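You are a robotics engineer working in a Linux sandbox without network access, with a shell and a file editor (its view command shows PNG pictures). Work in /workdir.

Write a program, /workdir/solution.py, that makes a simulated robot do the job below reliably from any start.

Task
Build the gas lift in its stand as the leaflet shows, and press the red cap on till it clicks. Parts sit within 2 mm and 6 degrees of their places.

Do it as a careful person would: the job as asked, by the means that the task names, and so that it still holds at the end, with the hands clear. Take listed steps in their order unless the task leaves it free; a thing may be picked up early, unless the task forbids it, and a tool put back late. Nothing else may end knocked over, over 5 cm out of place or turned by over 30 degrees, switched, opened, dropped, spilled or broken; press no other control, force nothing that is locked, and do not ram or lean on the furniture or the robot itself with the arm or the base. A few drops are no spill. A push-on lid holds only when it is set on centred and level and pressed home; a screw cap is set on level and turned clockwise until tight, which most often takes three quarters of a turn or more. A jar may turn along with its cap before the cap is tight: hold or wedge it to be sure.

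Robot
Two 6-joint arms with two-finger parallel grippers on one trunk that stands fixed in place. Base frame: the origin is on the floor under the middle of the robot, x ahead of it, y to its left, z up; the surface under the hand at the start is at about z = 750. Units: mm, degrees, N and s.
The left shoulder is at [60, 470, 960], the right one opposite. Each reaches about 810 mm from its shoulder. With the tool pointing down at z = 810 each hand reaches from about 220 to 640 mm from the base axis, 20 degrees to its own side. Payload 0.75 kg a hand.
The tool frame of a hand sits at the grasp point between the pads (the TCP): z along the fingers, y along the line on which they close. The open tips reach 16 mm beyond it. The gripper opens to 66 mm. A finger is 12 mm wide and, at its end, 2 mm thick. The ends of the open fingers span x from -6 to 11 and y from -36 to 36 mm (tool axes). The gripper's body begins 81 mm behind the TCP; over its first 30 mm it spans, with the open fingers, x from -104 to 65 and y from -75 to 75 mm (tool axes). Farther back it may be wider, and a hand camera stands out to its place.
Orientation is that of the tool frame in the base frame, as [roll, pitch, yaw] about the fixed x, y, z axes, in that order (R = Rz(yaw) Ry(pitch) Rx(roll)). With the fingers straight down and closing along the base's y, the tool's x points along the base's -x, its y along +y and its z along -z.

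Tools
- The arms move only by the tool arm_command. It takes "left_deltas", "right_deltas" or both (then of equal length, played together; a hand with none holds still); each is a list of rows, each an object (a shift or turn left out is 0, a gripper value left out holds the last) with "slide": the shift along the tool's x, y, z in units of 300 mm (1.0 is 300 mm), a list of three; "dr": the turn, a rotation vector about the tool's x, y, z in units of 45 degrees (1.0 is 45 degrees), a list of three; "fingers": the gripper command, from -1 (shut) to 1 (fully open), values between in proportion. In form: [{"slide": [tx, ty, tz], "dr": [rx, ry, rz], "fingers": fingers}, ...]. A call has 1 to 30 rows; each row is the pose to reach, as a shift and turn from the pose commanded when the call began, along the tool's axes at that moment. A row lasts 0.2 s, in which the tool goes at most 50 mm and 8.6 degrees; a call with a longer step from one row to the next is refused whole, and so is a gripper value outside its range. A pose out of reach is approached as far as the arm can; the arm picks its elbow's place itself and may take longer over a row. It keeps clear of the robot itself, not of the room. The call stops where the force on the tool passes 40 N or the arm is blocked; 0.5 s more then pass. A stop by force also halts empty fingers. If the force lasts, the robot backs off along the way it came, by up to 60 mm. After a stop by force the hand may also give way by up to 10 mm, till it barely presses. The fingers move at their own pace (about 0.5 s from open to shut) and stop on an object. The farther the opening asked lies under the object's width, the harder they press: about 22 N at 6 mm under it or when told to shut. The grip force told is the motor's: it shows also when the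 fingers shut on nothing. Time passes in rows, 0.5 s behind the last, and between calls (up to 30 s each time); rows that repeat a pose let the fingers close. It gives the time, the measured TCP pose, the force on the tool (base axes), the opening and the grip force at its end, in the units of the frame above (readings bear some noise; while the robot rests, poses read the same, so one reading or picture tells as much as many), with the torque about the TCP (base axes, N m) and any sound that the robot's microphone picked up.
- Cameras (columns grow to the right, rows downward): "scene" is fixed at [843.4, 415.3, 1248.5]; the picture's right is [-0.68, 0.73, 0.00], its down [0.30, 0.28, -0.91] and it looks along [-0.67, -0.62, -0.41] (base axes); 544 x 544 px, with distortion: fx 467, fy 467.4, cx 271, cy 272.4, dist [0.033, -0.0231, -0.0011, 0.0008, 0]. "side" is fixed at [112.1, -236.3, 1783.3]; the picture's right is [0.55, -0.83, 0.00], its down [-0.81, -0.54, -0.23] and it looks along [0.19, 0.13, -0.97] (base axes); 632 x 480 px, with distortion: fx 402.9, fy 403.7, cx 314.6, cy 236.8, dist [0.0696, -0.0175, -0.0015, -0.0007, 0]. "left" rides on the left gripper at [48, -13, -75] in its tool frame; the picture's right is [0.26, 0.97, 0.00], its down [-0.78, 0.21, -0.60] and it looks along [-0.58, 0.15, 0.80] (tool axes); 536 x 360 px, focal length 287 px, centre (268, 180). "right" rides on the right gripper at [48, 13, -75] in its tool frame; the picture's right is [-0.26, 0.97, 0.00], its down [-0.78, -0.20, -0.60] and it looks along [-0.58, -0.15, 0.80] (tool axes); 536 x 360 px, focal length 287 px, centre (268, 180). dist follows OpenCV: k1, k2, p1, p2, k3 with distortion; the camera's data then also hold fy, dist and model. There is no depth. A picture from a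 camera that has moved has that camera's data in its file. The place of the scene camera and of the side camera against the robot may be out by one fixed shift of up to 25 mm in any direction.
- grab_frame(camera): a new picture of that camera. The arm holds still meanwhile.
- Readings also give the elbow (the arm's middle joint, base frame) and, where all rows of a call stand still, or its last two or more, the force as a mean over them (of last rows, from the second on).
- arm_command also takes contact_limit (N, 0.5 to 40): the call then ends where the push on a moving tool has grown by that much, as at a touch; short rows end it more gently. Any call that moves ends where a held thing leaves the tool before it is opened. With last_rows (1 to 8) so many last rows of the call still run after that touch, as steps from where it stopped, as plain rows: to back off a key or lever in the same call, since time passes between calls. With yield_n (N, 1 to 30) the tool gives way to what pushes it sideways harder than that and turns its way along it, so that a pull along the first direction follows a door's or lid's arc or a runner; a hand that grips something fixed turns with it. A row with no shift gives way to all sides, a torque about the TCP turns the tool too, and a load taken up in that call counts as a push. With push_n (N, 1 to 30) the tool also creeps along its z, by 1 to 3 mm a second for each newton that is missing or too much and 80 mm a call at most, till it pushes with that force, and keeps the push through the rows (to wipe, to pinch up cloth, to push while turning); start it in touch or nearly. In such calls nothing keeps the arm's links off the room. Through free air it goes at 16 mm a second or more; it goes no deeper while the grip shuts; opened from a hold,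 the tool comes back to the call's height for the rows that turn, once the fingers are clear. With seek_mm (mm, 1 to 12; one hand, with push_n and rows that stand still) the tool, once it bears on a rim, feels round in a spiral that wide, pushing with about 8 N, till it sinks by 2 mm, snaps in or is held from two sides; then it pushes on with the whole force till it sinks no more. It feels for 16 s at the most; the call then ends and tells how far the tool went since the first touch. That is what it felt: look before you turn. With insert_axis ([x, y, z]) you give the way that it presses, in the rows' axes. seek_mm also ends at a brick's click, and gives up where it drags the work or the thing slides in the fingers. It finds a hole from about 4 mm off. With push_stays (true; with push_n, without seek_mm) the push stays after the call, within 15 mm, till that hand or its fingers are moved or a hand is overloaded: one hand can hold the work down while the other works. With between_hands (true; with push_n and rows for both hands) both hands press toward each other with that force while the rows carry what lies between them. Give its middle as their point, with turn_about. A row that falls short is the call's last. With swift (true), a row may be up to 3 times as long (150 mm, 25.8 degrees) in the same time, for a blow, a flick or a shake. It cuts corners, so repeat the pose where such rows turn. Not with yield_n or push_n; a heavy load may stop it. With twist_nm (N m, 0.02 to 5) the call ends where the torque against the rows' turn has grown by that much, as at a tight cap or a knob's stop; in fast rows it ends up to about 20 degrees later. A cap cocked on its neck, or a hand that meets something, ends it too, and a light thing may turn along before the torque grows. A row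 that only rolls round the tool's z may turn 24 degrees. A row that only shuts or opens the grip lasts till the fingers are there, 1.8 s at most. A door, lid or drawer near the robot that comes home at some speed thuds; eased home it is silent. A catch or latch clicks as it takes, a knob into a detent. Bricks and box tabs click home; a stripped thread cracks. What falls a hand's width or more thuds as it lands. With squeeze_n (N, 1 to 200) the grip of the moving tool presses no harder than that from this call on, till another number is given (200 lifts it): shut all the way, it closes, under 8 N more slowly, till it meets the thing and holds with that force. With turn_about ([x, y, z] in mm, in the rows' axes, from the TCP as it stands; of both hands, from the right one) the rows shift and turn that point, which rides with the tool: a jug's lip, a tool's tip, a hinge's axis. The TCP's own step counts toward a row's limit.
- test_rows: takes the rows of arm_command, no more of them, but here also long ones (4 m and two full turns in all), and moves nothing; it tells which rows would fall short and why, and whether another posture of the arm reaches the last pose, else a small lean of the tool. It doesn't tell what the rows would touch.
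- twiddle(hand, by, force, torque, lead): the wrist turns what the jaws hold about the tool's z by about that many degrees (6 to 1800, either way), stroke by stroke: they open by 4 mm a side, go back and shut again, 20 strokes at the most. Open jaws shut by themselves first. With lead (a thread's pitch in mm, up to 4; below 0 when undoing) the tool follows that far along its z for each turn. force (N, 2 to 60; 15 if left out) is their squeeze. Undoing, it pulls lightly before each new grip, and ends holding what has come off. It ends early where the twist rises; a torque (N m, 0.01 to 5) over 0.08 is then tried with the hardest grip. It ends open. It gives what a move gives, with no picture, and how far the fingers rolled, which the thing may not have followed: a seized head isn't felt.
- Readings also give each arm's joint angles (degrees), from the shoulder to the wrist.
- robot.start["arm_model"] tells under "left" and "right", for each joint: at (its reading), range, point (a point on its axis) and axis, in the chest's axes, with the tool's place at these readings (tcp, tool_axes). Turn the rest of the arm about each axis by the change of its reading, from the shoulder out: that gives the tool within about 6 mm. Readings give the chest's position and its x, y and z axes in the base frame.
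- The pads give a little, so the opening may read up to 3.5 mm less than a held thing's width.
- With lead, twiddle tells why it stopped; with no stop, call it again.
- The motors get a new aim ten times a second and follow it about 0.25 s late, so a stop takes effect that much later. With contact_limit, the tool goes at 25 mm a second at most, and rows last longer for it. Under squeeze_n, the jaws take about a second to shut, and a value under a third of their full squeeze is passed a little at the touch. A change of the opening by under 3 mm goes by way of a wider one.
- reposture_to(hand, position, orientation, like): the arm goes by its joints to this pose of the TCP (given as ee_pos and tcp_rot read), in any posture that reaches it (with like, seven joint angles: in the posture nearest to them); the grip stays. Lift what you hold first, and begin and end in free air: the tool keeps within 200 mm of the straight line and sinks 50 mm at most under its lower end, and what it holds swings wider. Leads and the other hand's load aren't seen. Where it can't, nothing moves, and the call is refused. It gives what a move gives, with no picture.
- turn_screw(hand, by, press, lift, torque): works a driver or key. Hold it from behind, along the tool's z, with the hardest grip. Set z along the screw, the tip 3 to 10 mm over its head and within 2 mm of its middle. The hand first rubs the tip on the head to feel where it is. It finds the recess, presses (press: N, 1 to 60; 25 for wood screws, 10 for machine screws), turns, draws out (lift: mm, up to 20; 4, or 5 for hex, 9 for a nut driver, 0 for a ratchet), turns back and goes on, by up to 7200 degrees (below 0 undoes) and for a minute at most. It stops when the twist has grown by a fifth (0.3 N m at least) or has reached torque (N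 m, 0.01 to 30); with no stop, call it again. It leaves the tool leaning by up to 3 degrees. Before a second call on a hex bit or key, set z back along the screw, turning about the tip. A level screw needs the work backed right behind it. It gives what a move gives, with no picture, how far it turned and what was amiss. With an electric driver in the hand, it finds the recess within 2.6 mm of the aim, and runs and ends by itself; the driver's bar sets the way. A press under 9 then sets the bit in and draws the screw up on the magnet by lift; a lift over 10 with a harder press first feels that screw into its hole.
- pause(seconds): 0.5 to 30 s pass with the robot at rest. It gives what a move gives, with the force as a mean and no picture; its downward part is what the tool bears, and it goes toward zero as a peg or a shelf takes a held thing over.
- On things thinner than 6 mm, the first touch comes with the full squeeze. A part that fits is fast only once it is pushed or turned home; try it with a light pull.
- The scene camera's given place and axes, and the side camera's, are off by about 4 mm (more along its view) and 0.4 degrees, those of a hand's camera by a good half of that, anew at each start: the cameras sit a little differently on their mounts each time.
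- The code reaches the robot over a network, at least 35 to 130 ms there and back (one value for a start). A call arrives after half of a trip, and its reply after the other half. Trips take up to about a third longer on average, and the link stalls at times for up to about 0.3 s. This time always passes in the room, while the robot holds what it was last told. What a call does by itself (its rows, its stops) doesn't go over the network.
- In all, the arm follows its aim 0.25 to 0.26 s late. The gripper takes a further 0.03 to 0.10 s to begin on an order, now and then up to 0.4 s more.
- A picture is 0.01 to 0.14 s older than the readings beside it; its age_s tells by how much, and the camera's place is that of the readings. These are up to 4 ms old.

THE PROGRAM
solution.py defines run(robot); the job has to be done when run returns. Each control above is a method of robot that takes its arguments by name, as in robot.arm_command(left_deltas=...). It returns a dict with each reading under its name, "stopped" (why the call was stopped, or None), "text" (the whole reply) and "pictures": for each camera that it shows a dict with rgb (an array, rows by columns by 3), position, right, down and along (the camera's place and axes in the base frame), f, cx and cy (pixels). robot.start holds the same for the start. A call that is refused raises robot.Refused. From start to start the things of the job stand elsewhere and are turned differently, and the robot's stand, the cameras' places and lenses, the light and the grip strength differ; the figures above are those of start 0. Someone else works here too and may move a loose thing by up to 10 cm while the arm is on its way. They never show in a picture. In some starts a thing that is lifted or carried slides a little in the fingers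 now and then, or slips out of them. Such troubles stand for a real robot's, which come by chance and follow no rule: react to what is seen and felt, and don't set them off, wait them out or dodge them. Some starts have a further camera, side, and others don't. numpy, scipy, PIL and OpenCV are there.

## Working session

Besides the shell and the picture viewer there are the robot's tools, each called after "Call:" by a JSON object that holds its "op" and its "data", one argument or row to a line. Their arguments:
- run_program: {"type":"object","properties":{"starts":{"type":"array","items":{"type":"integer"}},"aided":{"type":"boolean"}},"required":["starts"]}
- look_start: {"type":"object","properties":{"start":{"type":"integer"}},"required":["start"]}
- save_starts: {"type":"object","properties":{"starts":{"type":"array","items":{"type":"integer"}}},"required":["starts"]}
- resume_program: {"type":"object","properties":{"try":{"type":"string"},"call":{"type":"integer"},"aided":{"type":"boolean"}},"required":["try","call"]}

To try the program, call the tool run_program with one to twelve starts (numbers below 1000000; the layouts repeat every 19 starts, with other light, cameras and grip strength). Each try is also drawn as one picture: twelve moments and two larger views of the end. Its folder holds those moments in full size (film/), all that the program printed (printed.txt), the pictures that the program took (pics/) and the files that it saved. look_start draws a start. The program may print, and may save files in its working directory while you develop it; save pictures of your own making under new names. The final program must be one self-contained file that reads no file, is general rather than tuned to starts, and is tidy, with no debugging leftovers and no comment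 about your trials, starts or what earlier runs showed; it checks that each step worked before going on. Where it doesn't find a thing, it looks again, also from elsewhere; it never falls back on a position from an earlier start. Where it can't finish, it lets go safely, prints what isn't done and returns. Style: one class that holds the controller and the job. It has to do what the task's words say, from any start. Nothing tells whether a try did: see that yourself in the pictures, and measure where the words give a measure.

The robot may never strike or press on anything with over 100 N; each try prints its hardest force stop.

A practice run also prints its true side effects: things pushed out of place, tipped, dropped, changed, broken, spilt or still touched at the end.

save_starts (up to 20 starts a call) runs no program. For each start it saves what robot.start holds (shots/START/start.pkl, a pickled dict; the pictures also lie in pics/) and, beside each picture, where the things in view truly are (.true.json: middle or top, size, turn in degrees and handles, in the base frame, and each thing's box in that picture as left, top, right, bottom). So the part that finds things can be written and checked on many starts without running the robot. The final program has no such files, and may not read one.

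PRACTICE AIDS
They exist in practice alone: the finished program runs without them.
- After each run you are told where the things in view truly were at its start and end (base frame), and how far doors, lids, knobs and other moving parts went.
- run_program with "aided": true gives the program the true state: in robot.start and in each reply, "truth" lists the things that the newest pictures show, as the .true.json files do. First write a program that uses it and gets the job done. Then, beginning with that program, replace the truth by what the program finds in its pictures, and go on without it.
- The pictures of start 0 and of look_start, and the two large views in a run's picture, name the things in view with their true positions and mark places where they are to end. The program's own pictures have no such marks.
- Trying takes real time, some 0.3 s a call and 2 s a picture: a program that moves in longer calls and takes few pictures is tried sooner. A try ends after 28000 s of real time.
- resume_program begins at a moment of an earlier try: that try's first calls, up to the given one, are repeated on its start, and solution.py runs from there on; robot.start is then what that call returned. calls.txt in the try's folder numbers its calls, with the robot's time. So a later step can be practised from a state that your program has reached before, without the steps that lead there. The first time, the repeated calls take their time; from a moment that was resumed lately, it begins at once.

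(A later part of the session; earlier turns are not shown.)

```bash
cd /workdir; ls -R src dev | head -60; cat src/a_head.py
```

```text
dev:
an1.py
an2.py
an3.py
cal_test.py
exp2.py
exp3.py
exp4.py
geo1.py
geo2.py
geo3.py
kin.py
m1.pkl
sfm.py

src:
a_head.py
c_vision.py
"""Build the gas lift in its stand and press the red cap on.

The arms' readings are off by degrees, so each arm is calibrated on the spot: its hand camera
follows the edges of the stand and of the parts board, and a Kalman filter learns the arm's
errors from them. Parts are found by matching their outlines to the pictures, on the table and
again in the fingers. A planner picks hand and grasp, and sets a part down on the way where it
has to be turned upright or passed to the other hand. Units: mm, degrees, N.
"""
from types import SimpleNamespace

import cv2
import numpy as np
from scipy.spatial.transform import Rotation

inv, norm = np.linalg.inv, np.linalg.norm

# The robot.
HANDS = ("left", "right")
SIDE = {"left": 1.0, "right": -1.0}
UPPER_ARM, ELBOW_BEND, FOREARM, HAND_LENGTH = 305.85, 11.227, 300.0, 199.7
JOINT_MIN = np.array([-110.0, -60.0, 24.0, -168.0, 12.0, -168.0])
JOINT_MAX = np.array([110.0, 66.0, 160.0, 168.0, 120.0, 168.0])
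PARKED = np.array([0.0, -15.0, 90.0, 0.0, 95.0, 0.0])
FRICTION = np.array([0.2, 0.6, 0.45, 0.15, 0.15, 0.35])  # degrees a joint trails its command
SAG = np.array([0.0, 0.135, 0.15, 0.4, 0.4, 0.0])  # degrees a joint gives per N m
OPEN = 66.0
FINGERTIP = np.array([3.2, 0.0, 16.2])  # midway between the tips, in the tool frame
# Sections of a finger from its tip back: z, x from, x to, inner and outer y beyond the opening.
FINGER = np.array([[16.26, -1.65, 8.09, 0.0, 2.06], [-44.0, -23.43, 20.16, 6.05, 28.57],
                   [-58.0, -29.0, 32.0, 7.0, 36.0], [-72.0, -30.0, 24.0, 7.0, 40.0]])

# The filter's state: per arm the errors below (with their spread), then the landmarks' places.
ARM_SPREAD = np.concatenate([
    [1.5, 1.5, 1.5, 3.0, 3.0, 3.0], [0.25] * 12, [0.0, 0.06, 0.1, 0.3, 0.3, 0.0],
    [6.0, 6.0, 8.0, 0.8, 0.8, 0.1], [1.0] * 5,
    [0.5, 0.5, 0.5, 0.1, 0.1, 0.1], [2.0, 2.0, 3.0, 0.25, 0.25, 0.25]])
ZERO, SINE, COSINE, FLEX = slice(0, 6), slice(6, 12), slice(12, 18), slice(18, 24)
FOOT, LENGTHS, LOCAL, MOUNT = slice(24, 30), slice(30, 35), slice(35, 41), slice(41, 47)
STATE = {"left": np.arange(47), "right": np.arange(47, 94),
         "board": np.arange(94, 97), "stand": np.arange(97, 100)}

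# The things. Round ones are stacks of (radius, bottom, top); bores are (radius, height, facing).
TABLE, PLATE = 750.0, 762.0
LANDMARKS = {"board": ("wood", (80.0, 135.0)), "stand": ("blue", (65.0, 65.0))}
SOCKET = (40.0, 90.0)
PEGS = ((-45.0, 35.0), (-45.0, -30.0), (-45.0, -95.0))
PEG_SEAT = 770.0
BOARD_POSTS = ([(*SOCKET, 22.0, 20.0), (40.0, 0.0, 14.0, 11.0), (40.0, -90.0, 4.0, 10.0),
                (-45.0, 100.0, 6.0, 11.0)] + [(*peg, 8.0, 8.0) for peg in PEGS]
               + [(*peg, 4.0, 16.0) for peg in PEGS])  # x, y, radius, height
SHAPES = {
    "boss": dict(colour="blue", steps=[(25, 0, 30)], bores=[(14.35, 30, 1)]),
    "cylinder": dict(colour="steel", steps=[(14, 0, 110), (6, 110, 149), (4, 149, 177)], bores=[]),
    "buffer": dict(colour="orange", steps=[(13, 0, 16)], bores=[(6.35, 16, 1), (6.35, 0, -1)]),
    "washer": dict(colour="steel", steps=[(13, 0, 2)], bores=[(4.45, 2, 1), (4.45, 0, -1)]),
    "cage": dict(colour="steel", steps=[(13, 0, 5)], bores=[(4.45, 5, 1), (4.45, 0, -1)]),
    "tube": dict(colour="dark", steps=[(25, 0, 126)], bores=[(4.8, 126, 1), (15, 0, -1)]),
    "cap": dict(colour="red", steps=[(11, 0, 18)], bores=[(4.5, 0, -1)]),
}
# The leaflet's steps: name, shape and the height of the part's underside over the stand's plate.
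LEAFLET = (("gas cylinder", "cylinder", 0.0), ("rubber buffer", "buffer", 110.0),
           ("lower washer", "washer", 149.0), ("ball cage", "cage", 151.0),
           ("upper washer", "washer", 156.0), ("outer tube", "tube", 38.0),
           ("red cap", "cap", 164.0))


def shift(x=0.0, y=0.0, z=0.0):
    """A translation as a 4 x 4 pose; like all pose helpers it also works on arrays."""
    offset = np.stack(np.broadcast_arrays(x, y, z), -1)
    pose = np.broadcast_to(np.eye(4), offset.shape[:-1] + (4, 4)).copy()
    pose[..., :3, 3] = offset
    return pose


def at(point):
    return shift(*np.moveaxis(np.asarray(point, float), -1, 0))


def turn(axis, degrees):
    angle = np.radians(degrees)
    i, j = {"x": (1, 2), "y": (2, 0), "z": (0, 1)}[axis]
    pose = np.broadcast_to(np.eye(4), np.shape(angle) + (4, 4)).copy()
    pose[..., i, i] = pose[..., j, j] = np.cos(angle)
    pose[..., j, i], pose[..., i, j] = np.sin(angle), -np.sin(angle)
    return pose


def nudge(step):
    """The pose of a shift and a rotation vector, given as six numbers."""
    pose = at(step[..., :3])
    pose[..., :3, :3] = Rotation.from_rotvec(step[..., 3:], degrees=True).as_matrix()
    return pose


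def rotation_vector(pose):
    return Rotation.from_matrix(pose[..., :3, :3]).as_rotvec(degrees=True)


def carried(pose, points):
    """Points (rows) of a frame, expressed in that frame's parent."""
    return points @ np.swapaxes(pose[..., :3, :3], -1, -2) + pose[..., None, :3, 3]


def tilt_of(pose):
    return np.degrees(np.arccos(np.clip(pose[..., 2, 2], -1, 1)))


def grid(*ranges):
    """Every combination of the values, as one flat array per range."""
    return [axis.ravel() for axis in np.meshgrid(*ranges, indexing="ij")]


def arm_frames(hand, joints, lengths=np.zeros(5), foot=np.eye(4)):
    """Poses of shoulder, elbow, wrist and tool."""
    q, extra = np.moveaxis(joints, -1, 0), np.moveaxis(lengths, -1, 0)
    shoulder = shift(60, 470 * SIDE[hand], 960) @ foot @ turn("z", q[0])
    elbow = (shoulder @ turn("y", q[1] + ELBOW_BEND) @ shift(z=UPPER_ARM + extra[0])
             @ turn("y", q[2] - ELBOW_BEND - 90))
    wrist = elbow @ shift(FOREARM + extra[1]) @ turn("x", q[3])
    tool = (wrist @ turn("y", q[4] + 90) @ turn("z", q[5])
            @ shift(extra[2], extra[3], HAND_LENGTH + extra[4]))
    return shoulder, elbow, wrist, tool


def gravity_torques(hand, joints, load=0.0):
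    """Rough torque (N m) that the links and a held load (kg) put on each joint."""
    shoulder, elbow, wrist, tool = arm_frames(hand, joints)
    masses = ((elbow, 1.0), (wrist, 0.95), (tool, 0.36 + load))
    torques = np.zeros(np.shape(joints))
    for joint, frame, axis, first in ((1, shoulder, 1, 0), (2, elbow, 1, 1), (3, wrist, 0, 2),
                                      (4, wrist, 1, 2)):
        lever = sum(kg * (body[..., :2, 3] - frame[..., :2, 3]) for body, kg in masses[first:])
        torques[..., joint] = 0.00981 * (lever[..., 0] * frame[..., 1, axis]
                                         - lever[..., 1] * frame[..., 0, axis])
    return torques


def joint_errors(hand, joints, errors, load=0.0):
    angle = np.radians(joints)
    return (errors[..., ZERO] + errors[..., SINE] * np.sin(angle) + errors[..., COSINE]
            * np.cos(angle) + errors[..., FLEX] * gravity_torques(hand, joints, load))


def true_frames(hand, joints, errors, load=0.0):
    """Where the links truly are at these readings, given the arm's errors."""
    true_joints = joints + joint_errors(hand, joints, errors, load)
    *links, tool = arm_frames(hand, true_joints, errors[..., LENGTHS], nudge(errors[..., FOOT]))
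    return (*links, tool @ nudge(errors[..., LOCAL]))


def solve_joints(hand, tool, errors):
    """The readings at which the tool truly has this pose, and whether the arm can take them."""
    extra = errors[LENGTHS]
    upper, fore = UPPER_ARM + extra[0], FOREARM + extra[1]
    wrist = (inv(shift(60, 470 * SIDE[hand], 960) @ nudge(errors[FOOT])) @ tool
             @ inv(at(extra[2:] + (0, 0, HAND_LENGTH)) @ nudge(errors[LOCAL])))
    x, y, z = np.moveaxis(wrist[..., :3, 3], -1, 0)
    span = np.clip(norm(wrist[..., :3, 3], axis=-1), 20, upper + fore - 0.01)
    heading, rise = np.degrees(np.arctan2(y, x)), np.degrees(np.arctan2(z, np.hypot(x, y)))
    lean = 90 - ELBOW_BEND - rise - np.degrees(
        np.arccos((upper ** 2 + span ** 2 - fore ** 2) / (2 * upper * span)))
    dip = np.degrees(np.arccos((fore ** 2 + span ** 2 - upper ** 2) / (2 * fore * span))) - rise
    rest = turn("y", -dip) @ turn("z", -heading) @ wrist @ turn("y", -90)
    true_joints = np.stack([
        heading, lean, dip + 90 - lean,
        np.degrees(np.arctan2(rest[..., 1, 0], -rest[..., 2, 0])),
        np.degrees(np.arccos(np.clip(rest[..., 0, 0], -1, 1))),
        np.degrees(np.arctan2(rest[..., 0, 1], rest[..., 0, 2]))], -1)
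    joints = true_joints - joint_errors(hand, true_joints - errors[ZERO], errors)
    return joints, np.all((joints > JOINT_MIN) & (joints < JOINT_MAX), -1)


def camera_mount(hand, errors):
    """Pose of a hand's camera (x right, y down, z along) in its tool frame."""
    right = np.array([0.2562 * SIDE[hand], 0.9666, 0.0])
    along = np.array([-0.5767, 0.15286 * SIDE[hand], 0.80253])
    mount = shift(48.0, -12.7 * SIDE[hand], -75.0)
    mount[:3, :3] = np.column_stack([right, np.cross(along, right), along])
    return mount @ nudge(errors[..., MOUNT])


def box(pose, half_sizes, name="room"):
    return SimpleNamespace(inverse=inv(pose), half=np.array(half_sizes, float), name=name)


def drum(pose, radius, bottom, top, name):
    return box(pose @ shift(z=(bottom + top) / 2), (radius, (top - bottom) / 2), name)


def distance_to(solids, points):
    """Distance from each point to the nearest box or drum; negative inside."""
    flat = points.reshape(-1, 3).T
    nearest = np.full(flat.shape[1], np.inf)
    for solid in solids:
        local = solid.inverse[:3, :3] @ flat + solid.inverse[:3, 3:]
        if len(solid.half) == 2:
            local = np.stack([np.sqrt(local[0] ** 2 + local[1] ** 2), local[2]])
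        beyond = np.abs(local) - solid.half[:, None]
        outside = np.sqrt((np.maximum(beyond, 0) ** 2).sum(0))
        nearest = np.minimum(nearest, outside + np.minimum(beyond.max(0), 0))
    return nearest.reshape(points.shape[:-1])


def finger_corners(sections, opening, side):
    return np.array([(x, side * (opening / 2 + y), z)
                     for z, *rest in sections for x in rest[:2] for y in rest[2:]])


def colour_masks(rgb):
    red, green, blue = cv2.split(cv2.GaussianBlur(rgb, (0, 0), 1.0) + 4)
    high, low = np.maximum.reduce([red, green, blue]), np.minimum.reduce([red, green, blue])
    warmth = (green - blue) / np.maximum(red - blue, 1)
    vivid = (red > 50) & (blue < 0.6 * red) & (green < 0.7 * red)
    return {"blue": (blue > 1.2 * red + 8) & (green > red + 5),
            "wood": (red > 1.12 * blue + 12) & (red > 70) & (warmth > 0.45) & (warmth < 1.2) & ~vivid,
            "red": vivid & (warmth < 0.17) & (warmth > -0.2),
            "orange": vivid & (warmth > 0.17) & (warmth < 0.55) & (blue < 0.5 * red),
            "dark": (high < 130) & (high - low < 0.25 * high + 12),
            "steel": (high > 60) & (high - low < 0.3 * high)}


def round_outline(shape, eye, count):
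    """Edge points of a round thing seen from eye (in its frame), with tangents and weights."""
    flat = np.maximum(np.hypot(eye[..., 0], eye[..., 1]), 1e-3)[..., None]
    bearing, height = np.arctan2(eye[..., 1], eye[..., 0])[..., None], eye[..., 2:]
    points, tangents, weights = [], [], []

    def add(radius, angle, z, upright, weight):
        angle, z, weight = np.broadcast_arrays(bearing + angle, z, weight)
        cos, sin = np.cos(angle), np.sin(angle)
        points.append(np.stack([radius * cos, radius * sin, z], -1))
        tangents.append(np.stack([0 * z, 0 * z, 0 * z + 1] if upright else [-sin, cos, 0 * z], -1))
        weights.append(weight.astype(float))

    around = (np.arange(count) + 0.5) * 2 * np.pi / count
    for index, (radius, bottom, top) in enumerate(shape["steps"]):
        front = flat * np.cos(around) > radius
        if index == 0:
            add(radius, around, bottom, False, front | (height < bottom))
            add(radius, around, top, False, front | (height > top))
        marks = int(count * (top - bottom) / (6.3 * shape["steps"][0][0]))
        levels = bottom + (np.arange(marks) + 0.5) * (top - bottom) / max(marks, 1)
        for side in (-1, 1):
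            add(radius, side * np.arccos(np.minimum(radius / flat, 1)), levels, True, flat > radius)
    for radius, z, facing in shape["bores"]:
        add(radius, around[::2], z, False, facing * (height - z) > 0.2 * flat)
    return np.concatenate(points, -2), np.concatenate(tangents, -2), np.concatenate(weights, -1)


def plate_outline(half, eye):
    """Silhouette points of a 12 mm plate whose top is z = 0, with tangents."""
    points, tangents = [], []
    for quarter in range(4):
        outward, along = turn("z", 90 * quarter)[:3, :2].T
        reach, length = half[quarter % 2], half[1 - quarter % 2]
        marks = np.arange(4 - length, length - 3, 4.0)[:, None]
        drop = (0, 0, TABLE - PLATE if eye @ outward > reach else 0)
        points.append(reach * outward + marks * along + drop)
        tangents.append(0 * marks + along)
    return np.concatenate(points), np.concatenate(tangents)


def finger_outline(opening):
    """Silhouette points of the open fingers in the tool frame, with tangents."""
    points, tangents = [], []
    for side in (-1, 1):
        corner = finger_corners(FINGER[:2], opening, side)
        for start, end, count in ((4, 0, 24), (0, 2, 6), (3, 7, 24)):
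            along = corner[end] - corner[start]
            points.append(corner[start] + np.linspace(0.15, 0.85, count)[:, None] * along)
            tangents.append(np.tile(side * along / norm(along), (count, 1)))
    return np.concatenate(points), np.concatenate(tangents)
```

```bash
cd /workdir; cat src/c_vision.py; cat dev/kin.py; cat dev/cal_test.py
```

```text
    # ---------------------------------------------------------------- pictures

    def look(self, hand):
        """Take a picture with a hand's camera and correct that arm's model by it."""
        picture = self.robot.grab_frame(camera=hand)["pictures"][hand]
        view = self.make_view(hand, picture)
        self.calibrate(view)
        return view

    def make_view(self, hand, picture):
        rgb = np.asarray(picture["rgb"], np.float32)
        grain = np.abs(rgb - cv2.GaussianBlur(rgb, (0, 0), 1.5)).mean(2)[:90]
        view = SimpleNamespace(
            hand=hand, rgb=cv2.GaussianBlur(rgb, (0, 0), 0.6), colours=colour_masks(rgb),
            noise=0.6 + np.median(grain), focal=picture["f"], edge_maps={},
            centre=np.array([picture["cx"], picture["cy"]]) - 0.5, joints=self.joints[hand].copy(),
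            opening=self.opening(hand), load=self.load(hand), anchored=False)
        self.place_view(view)
        return view

    def place_view(self, view):
        """Give a view its pose and its finger mask from the present calibration."""
        errors = self.errors(view.hand)
        view.tool = true_frames(view.hand, view.joints, errors, view.load)[3]
        view.camera = view.tool @ camera_mount(view.hand, errors)
        hidden = np.zeros(view.rgb.shape[:2], np.uint8)
        for side, first in zip(*grid((-1, 1), range(3))):
            corners = finger_corners(FINGER[first:first + 2], view.opening, side)
            pixels = self.pixels(view, carried(inv(view.camera) @ view.tool, corners))
            cv2.fillConvexPoly(hidden, cv2.convexHull(pixels.round().astype(np.int32)), 1)
        rim = 7 if view.hand in self.mounted else 25
        view.free = cv2.dilate(hidden, np.ones((rim, rim), np.uint8)) == 0
        view.free[:3] = view.free[-3:] = view.free[:, :3] = view.free[:, -3:] = False

    @staticmethod
    def pixels(view, points):
        """Where points given in the camera's frame fall in its picture."""
        depth = np.maximum(points[..., 2:], 1.0)
        return np.clip(view.focal * points[..., :2] / depth + view.centre, -9000, 9000)

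    def project(self, view, pose, points, tangents):
        """Pixels and unit normals of edge points of a thing posed in the camera's frame."""
        pixels = self.pixels(view, carried(pose, points))
        along = self.pixels(view, carried(pose, points + 0.2 * tangents)) - pixels
        return pixels, along[..., ::-1] * (-1, 1) / (norm(along, axis=-1, keepdims=True) + 1e-9)

    @staticmethod
    def cells(view, pixels):
        """Row and column indices of pixels, clamped to the picture's (never free) border."""
        rows, columns = view.free.shape
        return (np.clip(pixels[..., 1] + 0.5, 0, rows - 1).astype(int),
                np.clip(pixels[..., 0] + 0.5, 0, columns - 1).astype(int))

    def in_sight(self, view, points, solids):
        """Which points (base frame) neither fingers nor solids hide in a view."""
        seen = view.free[self.cells(view, self.pixels(view, carried(inv(view.camera), points)))]
        rays = view.camera[:3, 3] - points[seen]
        along = np.linspace(0.08, 0.95, 30)[:, None, None] ** 2
        seen[seen] = distance_to(solids, points[seen] + along * rays).min(0) > -0.3
        return seen

    @staticmethod
    def profiles(image, pixels, normals, offsets):
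        """An image's values along the normals, averaged a little along the edge."""
        lines = pixels[:, None] + offsets[:, None] * normals[:, None]
        along = normals[:, None, ::-1] * (-1, 1)
        return sum(cv2.remap(image, (lines + side * along).astype(np.float32), None,
                             cv2.INTER_LINEAR, borderMode=cv2.BORDER_REPLICATE)
                   for side in (-1.5, 0, 1.5)) / 3

    def colour_edges(self, view, colour, pixels, normals, reach):
        """Along each outward normal: how far off the colour ends, and whether it does."""
        offsets = np.arange(-reach - 3, reach + 4.0)
        evidence = ((view.colours[colour] - 0.5) * view.free).astype(np.float32)
        sums = np.cumsum(self.profiles(evidence, pixels, normals, offsets), 1)
        best, rows = sums[:, 3:-3].argmax(1) + 3, np.arange(len(pixels))
        step = 2 * sums[rows, best] - sums[rows, best - 3] - sums[rows, best + 3]
        return offsets[best] + 0.5, (step > 2.0).astype(float)

    def sharp_edges(self, view, pixels, normals, reach):
        """Along each normal: how far off the best edge lies, and how clear it is (0 to 1)."""
        offsets = np.arange(-reach - 1.5, reach + 1.6, 0.5)
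        values = self.profiles(view.rgb, pixels, normals, offsets)
        slope, offsets = norm(values[:, 4:] - values[:, :-4], axis=-1), offsets[3:-3]
        before, here, after = slope[:, :-2], slope[:, 1:-1], slope[:, 2:]
        merit = here * ((here >= before) & (here >= after)) / (1 + (offsets / reach) ** 2)
        best = (np.arange(len(pixels)), merit.argmax(1))
        bend = np.maximum(2 * here[best] - before[best] - after[best], 1e-6)
        fraction = np.clip((after[best] - before[best]) / (2 * bend), -0.5, 0.5)
        clear = np.clip(here[best] / view.noise / 3 - 0.5, 0, 1) * (merit[best] > 0)
        return offsets[best[1]] + 0.5 * fraction, clear

    # ---------------------------------------------------------------- calibration

    def errors(self, hand):
        return self.state[STATE[hand]]

    def landmark(self, name, state=None):
        """Pose of the middle of the top of the board's or the stand's plate."""
        x, y, yaw = np.moveaxis((self.state if state is None else state)[..., STATE[name]], -1, 0)
        return shift(x, y, PLATE) @ turn("z", yaw)

    def seen_from(self, view, name, state):
        """Pose of a landmark, or of the fingers, in a view's camera frame for filter states."""
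        errors = state[..., STATE[view.hand]]
        mount = camera_mount(view.hand, errors)
        if name == "fingers":
            return inv(mount)
        tool = true_frames(view.hand, view.joints, errors, view.load)[3]
        return inv(tool @ mount) @ self.landmark(name, state)

    def fade_local_error(self, hand, joints):
        """What a picture told beyond the arm's model holds only near the posture it was taken in."""
        keep = np.exp(-norm(joints - self.faded_at[hand]) / 25)
        local = STATE[hand][LOCAL]
        self.state[local] *= keep
        self.covariance[local] *= keep
        self.covariance[:, local] *= keep
        self.covariance[local, local] += (1 - keep ** 2) * ARM_SPREAD[LOCAL] ** 2
        self.faded_at[hand] = joints.copy()

    def calibrate(self, view):
        """Update the filter with the edges of board and stand in a view."""
        self.fade_local_error(view.hand, view.joints)
        solids = self.solids(held=True)
        for name in sorted(self.found, key=lambda name: (name == "stand") != (view.hand == "left")):
            self.place_view(view)
            colour, half = LANDMARKS[name]
            pose = self.landmark(name)
            eye = (inv(pose) @ view.camera)[:3, 3]
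            points, tangents = plate_outline(half, eye)
            outer = len(points)
            if name == "stand":
                rims, turns, weights = round_outline(SHAPES["boss"], eye, 40)
                top = (weights > 0) & (rims[:, 2] == 30)
                points, tangents = np.vstack([points, rims[top]]), np.vstack([tangents, turns[top]])
            seen = self.in_sight(view, carried(pose, points), solids)
            if seen.sum() >= 12:
                view.anchored |= self.update_filter(view, name, points[seen], tangents[seen],
                                                    colour, np.flatnonzero(seen) < outer)
        self.place_view(view)

    def calibrate_mount(self, views):
        """Find how the camera sits on the hand from the fingers, sharp in the mean of all views."""
        hand = views[0].hand
        mean = SimpleNamespace(**vars(views[0]))
        mean.rgb = np.mean([view.rgb for view in views], 0)
        points, tangents = finger_outline(mean.opening)
        if self.update_filter(mean, "fingers", points, tangents):
            self.mounted.add(hand)

    def update_filter(self, view, name, points, tangents, colour=None, outer=None):
        """Iterated Kalman update with one thing's edges; refused where too few of them match."""
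        used = np.concatenate([STATE[view.hand], STATE.get(name, [])]).astype(int)
        probes = np.vstack([np.zeros(len(self.state)), 0.01 * np.eye(len(self.state))[used]])
        prior, state, reach = self.covariance[np.ix_(used, used)], self.state, None
        for round_ in range(12):
            poses = self.seen_from(view, name, state + probes)
            pixels, normals = self.project(view, poses[0], points, tangents)
            moved = self.pixels(view, carried(poses[1:], points)) - pixels
            slopes = 100 * (moved * normals).sum(-1).T
            if reach is None:
                doubt = np.sqrt(((slopes @ prior) * slopes).sum(1)).max()
                if doubt > 8 and colour and outer.sum() < 70:
                    return False
                reach = int(np.clip(3 * doubt, 6, 70 if colour else 18))
            if colour and reach > 6:
                gaps, clear = self.colour_edges(view, colour, pixels, normals, reach)
                clear *= outer
            else:
                gaps, clear = self.sharp_edges(view, pixels, normals, max(reach, 3))
            wanted, misfit = gaps + slopes @ (state - self.state)[used], gaps
            for width in (0.5 * reach, 0.25 * reach, 0.12 * reach):
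                weights = clear / (1 + (misfit / max(width, 0.7)) ** 2) ** 2
                weights = np.diag(weights / max(1, 0.3 * reach) ** 2)
                if colour:  # glare makes a bright plate look larger all round
                    glare = weights @ outer
                    weights -= np.outer(glare, glare) / (glare @ outer + 0.3 ** -2)
                information = slopes.T @ weights @ slopes
                gain = self.covariance[:, used] @ inv(np.eye(len(used)) + information @ prior)
                state = self.state + gain @ slopes.T @ weights @ wanted
                misfit = wanted - slopes @ (state - self.state)[used]
            if reach <= 2:
                break
            reach = int(reach * 0.65)
        matched = np.mean((np.abs(misfit) < 1.2) & (clear > 0.5))
        if matched < 0.55:
            return False
        self.state = state
        self.covariance = self.covariance - gain @ information @ self.covariance[used]
        self.covariance = (self.covariance + self.covariance.T) / 2
        return True

    def find_landmark(self, name, views):
        """Match the plate's rectangle to its colour on a map of the table made from the views."""
        colour, half = LANDMARKS[name]
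        xs, ys = np.arange(100, 660, 5.0), np.arange(-560, 560, 5.0)
        points = np.column_stack(grid(xs, ys, [PLATE]))
        votes, counts = np.zeros(len(points)), np.full(len(points), 0.5)
        for view in views:
            cells = self.cells(view, self.pixels(view, carried(inv(view.camera), points)))
            votes += view.free[cells] * (2 * view.colours[colour][cells] - 1)
            counts += view.free[cells]
        evidence = (votes / counts).reshape(len(xs), len(ys))
        patch = np.column_stack(grid(np.arange(-190, 191, 5.0), np.arange(-190, 191, 5.0), [0]))
        best = (0.0,)
        for yaw in np.arange(-45, 45, 3):
            beyond = (np.abs(carried(turn("z", -yaw), patch)[:, :2]) - half).max(1)
            inside, around = beyond < 0, (beyond > 0) & (beyond < 25)
            kernel = (inside / inside.sum() - around / around.sum()).reshape(77, 77) / 2
            match = cv2.filter2D(evidence, -1, kernel, borderType=cv2.BORDER_CONSTANT)
            best = max(best, (match.max(), *points[match.argmax(), :2], yaw))
        if best[0] > 0.4:
            self.state[STATE[name]] = best[1:]
            self.found.add(name)

import numpy as np, pickle, time, cv2
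from scipy.spatial.transform import Rotation as Rot
SHOULDER={'left':np.array([60.,470,960]),'right':np.array([60.,-470,960])}
UPPER,BEND,FORE,HAND=305.85,11.227,300.0,199.7
LO=np.array([-175,-104,2,-175,-105,-175.]); HI=np.array([175,70,178,175,126,175.])
T0=np.array([[0,0,1.],[0,1,0],[-1,0,0]])
def rx(a):
    c,s=np.cos(np.radians(a)),np.sin(np.radians(a)); return np.array([[1,0,0],[0,c,-s],[0,s,c]])
def ry(a):
    c,s=np.cos(np.radians(a)),np.sin(np.radians(a)); return np.array([[c,0,s],[0,1,0],[-s,0,c]])
def rz(a):
    c,s=np.cos(np.radians(a)),np.sin(np.radians(a)); return np.array([[c,-s,0],[s,c,0],[0,0,1]])
def R_of(rpy): return rz(rpy[2])@ry(rpy[1])@rx(rpy[0])
def rotvec(R): return Rot.from_matrix(R).as_rotvec(degrees=True)
def rotm(w): return Rot.from_rotvec(w,degrees=True).as_matrix()
def tool(yaw,tilt,roll=0): return rz(yaw)@ry(-tilt)@np.diag([-1.,1,-1])@rz(roll)
def joints(r,h):
    q=np.array(r[h+'_joint angles'],float)[[0,1,3,4,5,6]]
    return q*([-1,1,1,-1,1,-1] if h=='left' else 1)
def fk(h,q):
    A=rz(q[0]); e=SHOULDER[h]+A@ry(q[1]+BEND)@[0,0,UPPER]
    B=A@ry(q[1]+q[2]-90); w=e+B[:,0]*FORE
    R=B@rx(q[3])@ry(q[4])@rx(q[5])@T0
    return w+R[:,2]*HAND,R
def ik_all(h,p,R):
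    w=np.asarray(p)-R[:,2]*HAND-SHOULDER[h]; r=np.hypot(w[0],w[1]); d=np.linalg.norm(w)
    if d>UPPER+FORE-1 or d<60: return []
    a=np.degrees(np.arccos((UPPER**2+d*d-FORE**2)/(2*UPPER*d))); b=np.degrees(np.arccos((FORE**2+d*d-UPPER**2)/(2*FORE*d)))
    el=np.degrees(np.arctan2(w[2],r)); q0=np.degrees(np.arctan2(w[1],w[0]))
    q1=90-el-a-BEND; q2=(b-el)+90-q1
    M=(rz(q0)@ry(b-el)).T@R@T0.T
    out=[]
    for s in(1,-1):
        q4=s*np.degrees(np.arccos(np.clip(M[0,0],-1,1)))
        q3=np.degrees(np.arctan2(s*M[1,0],-s*M[2,0])); q5=np.degrees(np.arctan2(s*M[0,1],s*M[0,2]))
        q=np.array([q0,q1,q2,q3,q4,q5])
        if np.all(q>LO+2) and np.all(q<HI-2): out.append(q)
    return out
def ik(h,p,R,near=None):
    s=ik_all(h,p,R)
    if not s: return None
    return min(s,key=lambda q:abs(q[3]) if near is None else np.abs(q-near).sum())
class Ctl:
    def __init__(s,robot):
        s.robot=robot; s.r=robot.start; s.log=[]
        s.cmd={h:(np.array(s.r[h+'_ee_pos']),R_of(s.r[h+'_tcp_rot'])) for h in SHOULDER}
        s.qc={h:joints(s.r,h) for h in SHOULDER}
    def rows(s,h,poses,fingers=None,**kw):
        p0,R0=s.cmd[h]
        rows=[{'slide':[float(x) for x in R0.T@(p-p0)/300],'dr':[float(x) for x in rotvec(R0.T@R)/45]} for p,R in poses]
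        if fingers is not None:
            for r in rows: r['fingers']=fingers/33-1
        s.r=s.robot.arm_command(**{h+'_deltas':rows},**kw); s.cmd[h]=poses[-1]
        s.log.append(dict(kind='move',h=h,cmd=s.cmd[h],qc=s.qc[h].copy(),r=s.r))
        if s.r['stopped']: print('STOP',s.r['stopped'])
        return s.r
    def qrows(s,h,qs,**kw):
        for i in range(0,len(qs),30):
            s.qc[h]=np.array(qs[i:i+30][-1],float); s.rows(h,[fk(h,q) for q in qs[i:i+30]],**kw)
        return s.r
    def goq(s,h,q,hold=1,**kw):
        q0=s.qc[h]; n=1
        while True:
            qs=[q0+(q-q0)*i/n for i in range(n+1)]; P=[fk(h,x) for x in qs]
            if all(np.linalg.norm(a[0]-b[0])<40 and np.linalg.norm(rotvec(a[1].T@b[1]))<8 for a,b in zip(P,P[1:])) and np.abs(q-q0).max()/n<12: break
            n+=1
        return s.qrows(h,qs[1:]+[q]*hold,**kw)
    def go(s,h,p,R,**kw):
        q=ik(h,p,R)
        if q is None: print('no ik',h,p); return None
        return s.goq(h,q,**kw)
    def pic(s,c):
        r=s.robot.grab_frame(camera=c); s.log.append(dict(kind='pic',h=c,pic=r['pictures'][c],r=s.r,truth=r.get('truth'),qc={k:v.copy() for k,v in s.qc.items()})); return r['pictures'][c]
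    def save(s): pickle.dump(s.log,open('log.pkl','wb'))
def jacobian(h,q):
    A=rz(q[0]); e=A@ry(q[1]+BEND)@[0,0,UPPER]; B=A@ry(q[1]+q[2]-90); w=e+B[:,0]*FORE; C=B@rx(q[3]); z=(C@ry(q[4]))[:,0]; p=w+z*HAND
    ax=np.array([[0,0,1.],A[:,1],A[:,1],B[:,0],C[:,1],z]); org=np.array([0*e,0*e,e,w,w,w])
    return np.vstack([np.cross(ax,p-org).T*np.pi/180,ax.T])
def fine(r,h):
    q=joints(r,h); p,R=fk(h,q); W=np.array([10,10,10,15,15,15.])
    J=jacobian(h,q)*W[:,None]; e=np.r_[r[h+'_ee_pos']-p,rotvec(R_of(r[h+'_tcp_rot'])@R.T)]*W
    return q+np.linalg.solve(J.T@J+np.eye(6)*25**2,J.T@e)
import sys,pickle,time
src=open('/workdir/src/a_head.py').read()+'class G:\n'+open('/workdir/src/c_vision.py').read()
for a in sys.argv[2:]:
    o,n=a.split('=>'); assert o in src; src=src.replace(o,n)
exec(src)
import kin
np.set_printoptions(suppress=True,precision=2,linewidth=200)
def load(run): return [e for e in pickle.load(open(run+'/log.pkl','rb')) if e['kind']=='pic' and e['h'] in HANDS]
g=G(); g.state=np.zeros(100); g.covariance=np.diag(np.r_[ARM_SPREAD,ARM_SPREAD,[30,30,8]*2]**2); g.found=set(); g.mounted=set(); g.joints={}; g.faded_at={h:PARKED for h in HANDS}
g.load=lambda h:0; g.solids=lambda held:[]
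def mk(e):
    h=e['h']; g.joints[h]=kin.fine(e['r'],h); g.opening=lambda h:e['r'][h+'_gripper_width']; return g.make_view(h,e['pic'])
s=int(sys.argv[1]); L=load(f'../runs/005_start{s}'); S=pickle.load(open(f'../runs/005_start{s}/sfm.pkl','rb'))
idx=[0,1,2,3,4,5,6,25,36,37,38,39,40,41,42,60]
V=[mk(L[i]) for i in idx]
for n in LANDMARKS: g.find_landmark(n,V)
print(g.state[94:])
t=time.time()
for k in range(2):
    for v in V:
        if not v.anchored: g.calibrate(v)
    print([int(v.anchored) for v in V],g.state[94:],time.time()-t)
for h in HANDS: g.calibrate_mount([v for v in V if v.hand==h]); print(h,g.mounted,camera_mount(h,g.errors(h))[:3,3])
rest=[e for i,e in enumerate(L) if i not in idx]
for name,E in((('close',load('../runs/007_start1')),) if s==1 else())+(('far',rest),):
    out=[]
    for e in E:
        g.fade_local_error(e['h'],kin.fine(e['r'],e['h'])); v=mk(e); T=v.tool; g.calibrate(v); d=np.r_[(v.tool-T)[:3,3],rotation_vector(v.tool@inv(T))]
        if v.anchored: out.append(d)
        if name=='close' and len(sys.argv)==2 and v.opening>60: print(e['h'][0],T[:3,3].round(),v.anchored,d)
    print(name,len(out),len(E),np.sqrt(np.mean(np.square(out),0)))
print(g.state[94:])
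if len(sys.argv)==2:
  for h in HANDS: print(*[g.errors(h)[k] for k in(ZERO,SINE,COSINE,FLEX,FOOT,LENGTHS)])
```

```bash
cd /workdir; ls runs my shots/0 shots/0/pics; cat dev/exp4.py; cat shots/0/pics/*side*.true.json | head -c 5000
```

```text
my:
a.png
b.png
scene_0.png
scene_1.png
scene_2.png
scene_3.png
side_0.png
side_1.png
side_2.png
side_3.png

runs:
002_start1
003_start1
005_start1
005_start12
005_start20
006_start1
007_start1

shots/0:
pics
start.pkl

shots/0/pics:
000_left.json
000_left.png
000_left.true.json
000_right.json
000_right.png
000_right.true.json
000_scene.json
000_scene.png
000_scene.true.json
000_side.json
000_side.png
000_side.true.json
CAL={'left':dict(off=[-0.09,0.34,-0.25,0.87,-1.97,-0.18],base=[-7.39,-0.28,-3.17,-0.54,-0.16,-0.09]),'right':dict(off=[0.9,-1.1,-0.0,-4.92,-1.47,-1.08],base=[-1.46,5.21,5.49,-0.96,0.94,0.9])}
def run(robot):
    np.set_printoptions(suppress=True,precision=2,linewidth=200)
    f=open('out.txt','w')
    def P(*a): print(*a,file=f,flush=True)
    c=Ctl(robot)
    def tq(h,p,R):
        B=rotm(CAL[h]['base'][3:]); q=ik(h,SHOULDER[h]+B.T@(np.array(p)-CAL[h]['base'][:3]-SHOULDER[h]),B.T@R)
        return None if q is None else q-CAL[h]['off']
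    def go(h,p,tilt,roll=0,pic=True,**kw):
        d=np.array(p)-SHOULDER[h]; q=tq(h,p,tool(np.degrees(np.arctan2(d[1],d[0])),tilt,roll))
        if q is None: P('noik',h,p); return
        c.goq(h,q,hold=2,**kw); P(h,p,tilt,roll,q,joints(c.r,h)-q)
        if pic: c.pic(h)
    home=np.array([0,-10,90,0,90,0.])
    for g in SHOULDER: c.goq(g,home)
    h='left'
    go(h,[431,173,900],0); go(h,[431,173,830],0); go(h,[431,173,815],0,60); go(h,[431,173,815],-25,0); go(h,[420,190,825],25,0)
    go(h,[319,117,850],0,pic=False); go(h,[319,117,775],0); go(h,[319,117,785],-25);  go(h,[303,-16,830],0,pic=False);go(h,[303,-16,778],0);go(h,[303,-16,860],0,pic=False)
    go(h,[330,50,990],10,pic=False); go(h,[425,-30,960],45); go(h,[425,-30,950],60);go(h,[415,-15,925],40); go(h,[405,0,880],35); go(h,[400,10,810],30); go(h,[330,50,990],10,pic=False)
    go(h,[560,100,980],40)
    for w in(50,26,10,0):
        c.qrows(h,[c.qc[h]]*3,fingers=w); c.pic(h); P(w,c.r[h+'_gripper_width'])
    c.goq(h,home,fingers=66)
    h='right'
    go(h,[356,-333,960],0); go(h,[356,-333,900],0); go(h,[340,-170,960],0,pic=False)
    for w in(50,26,10,0,66):
        c.qrows(h,[c.qc[h]]*3,fingers=w); c.pic(h); P(w,c.r[h+'_gripper_width'])
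    go(h,[355,-170,795],0); go(h,[355,-170,795],-15);  go(h,[355,-170,795],25); go(h,[345,-120,800],20); go(h,[340,-170,960],0,pic=False)
    # look at the left gripper
    go('left',[380,130,960],0,0,pic=False)
    go(h,[370,-130,1000],55,0)
    for roll in(-90,-45,45,90):
        go('left',[380,130,960],0,roll,pic=False); c.pic(h)
    c.goq('left',home)
    go(h,[300,-200,1050],0,150); go(h,[250,-300,1050],0,-120); go(h,[250,-100,1000],-10,0)
    # how near the platform will the controller go
    for x in(230,210,200,190,180):
        for roll in(0,90,180):
            go(h,[250,-230,900],0,0,pic=False) if x==230 and roll==0 else None
            p0,R0=c.cmd[h]; R=tool(0,0,roll)
            rows=[{'slide':list(R0.T@(np.array(p)-p0)/300),'dr':list(rotvec(R0.T@R)/45)} for p in([x,-300,900],[x,-300,770])]
            P(x,roll,robot.test_rows(right_deltas=rows)['text'])
    c.save()
{"time_s": 0.0, "things": [{"name": "gas lift stand", "centre": [323.0, 171.0, 771.0], "size": [130.0, 130.0, 42.0], "yaw": -89.0, "tilt": 0, "foot_top_z": [750.0, 792.0], "box": [199, 143, 267, 208]}, {"name": "gas cylinder", "centre": [335.0, -50.0, 851.0], "size": [28.0, 28.0, 179.0], "yaw": -93.0, "tilt": 0, "foot_top_z": [762.0, 941.0], "box": [298, 191, 311, 219]}, {"name": "rubber buffer", "centre": [286.0, -232.0, 770.0], "size": [26.0, 26.0, 16.0], "yaw": -16.0, "tilt": 0, "foot_top_z": [762.0, 778.0], "box": [349, 263, 359, 274]}, {"name": "bearing washer", "centre": [248.0, -101.0, 771.0], "size": [26.0, 26.0, 2.0], "yaw": -93.0, "tilt": 0, "foot_top_z": [770.0, 772.0], "box": [297, 247, 307, 258]}, {"name": "ball cage", "centre": [244.0, -165.0, 772.0], "size": [26.0, 26.0, 5.0], "yaw": -93.0, "tilt": 0, "foot_top_z": [770.0, 775.0], "box": [318, 262, 328, 273]}, {"name": "bearing washer",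 "centre": [241.0, -230.0, 771.0], "size": [26.0, 26.0, 2.0], "yaw": -93.0, "tilt": 0, "foot_top_z": [770.0, 772.0], "box": [339, 278, 349, 288]}, {"name": "outer tube", "centre": [205.0, -372.0, 775.0], "size": [50.0, 50.0, 126.0], "yaw": -3.0, "tilt": 90, "foot_top_z": [746.0, 804.0], "box": [359, 304, 414, 352]}, {"name": "retaining cap", "centre": [277.0, 21.0, 761.0], "size": [22.0, 22.0, 19.0], "yaw": 5.0, "tilt": 90, "foot_top_z": [747.0, 774.0], "box": [265, 214, 275, 224]}, {"name": "tension knob", "centre": [614.0, -389.0, 846.0], "handles": [[614.0, -389.0, 862.0]], "moves": "turns", "axis": [0.0, 0.0, -1.0], "pivot": [614.0, -389.0, 800.0], "now": 720.0, "shut_open": [0.0, 2160.0], "box": [470, 172, 503, 202]}, {"name": "rocking housing", "centre": [669.0, -385.0, 809.0], "moves": "turns", "axis": [-0.06, 1.0, 0.0], "pivot": [674.0, -385.0, 779.0], "now": -0.0, "shut_open": [0.0, 12.0], "box": [457, 135, 526, 211]}, {"name": "gas lift column", "centre": [696.0, -384.0, 1078.0], "moves": "slides", "axis": [0.0, 0.0, 1.0], "now": 100.0, "shut_open": [0.0, 100.0], "box": [516, 56, 614, 144]}, {"name": "gas lift leaflet", "centre": [620.0, 40.0, 963.0], "size": [420.0, 193.0, 265.0], "yaw": -90.0, "tilt": 0, "foot_top_z": [830.0, 1095.0], "box": [249, -11, 454, 172]}, {"name": "height lever", "centre": [689.0, -592.0, 800.0], "handles": [[690.0, -624.0, 800.0]], "moves": "turns", "axis": [1.0, 0.06, 0.0], "pivot": [699.0, -420.0, 802.0], "now": -0.0, "shut_open": [0.0, 10.0], "box": [506, 172, 533, 194]}, {"name": "tilt mechanism", "centre": [680.0, -385.0, 773.0], "size": [177.0, 242.0, 47.0], "yaw": -86.0, "tilt": 0, "foot_top_z": [750.0, 797.0], "box": [432, 127, 532, 233]}, {"name": "screw", "centre": [486.0, 274.0, 821.0], "size": [11.0, 11.0, 26.0], "yaw":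 -90.0, "tilt": 0, "foot_top_z": [808.0, 834.0]}, {"name": "gas lift parts board", "centre": [291.0, -138.0, 766.0], "size": [270.0, 160.0, 32.0], "yaw": -93.0, "tilt": 0, "foot_top_z": [750.0, 782.0], "box": [263, 194, 385, 305]}]}
```

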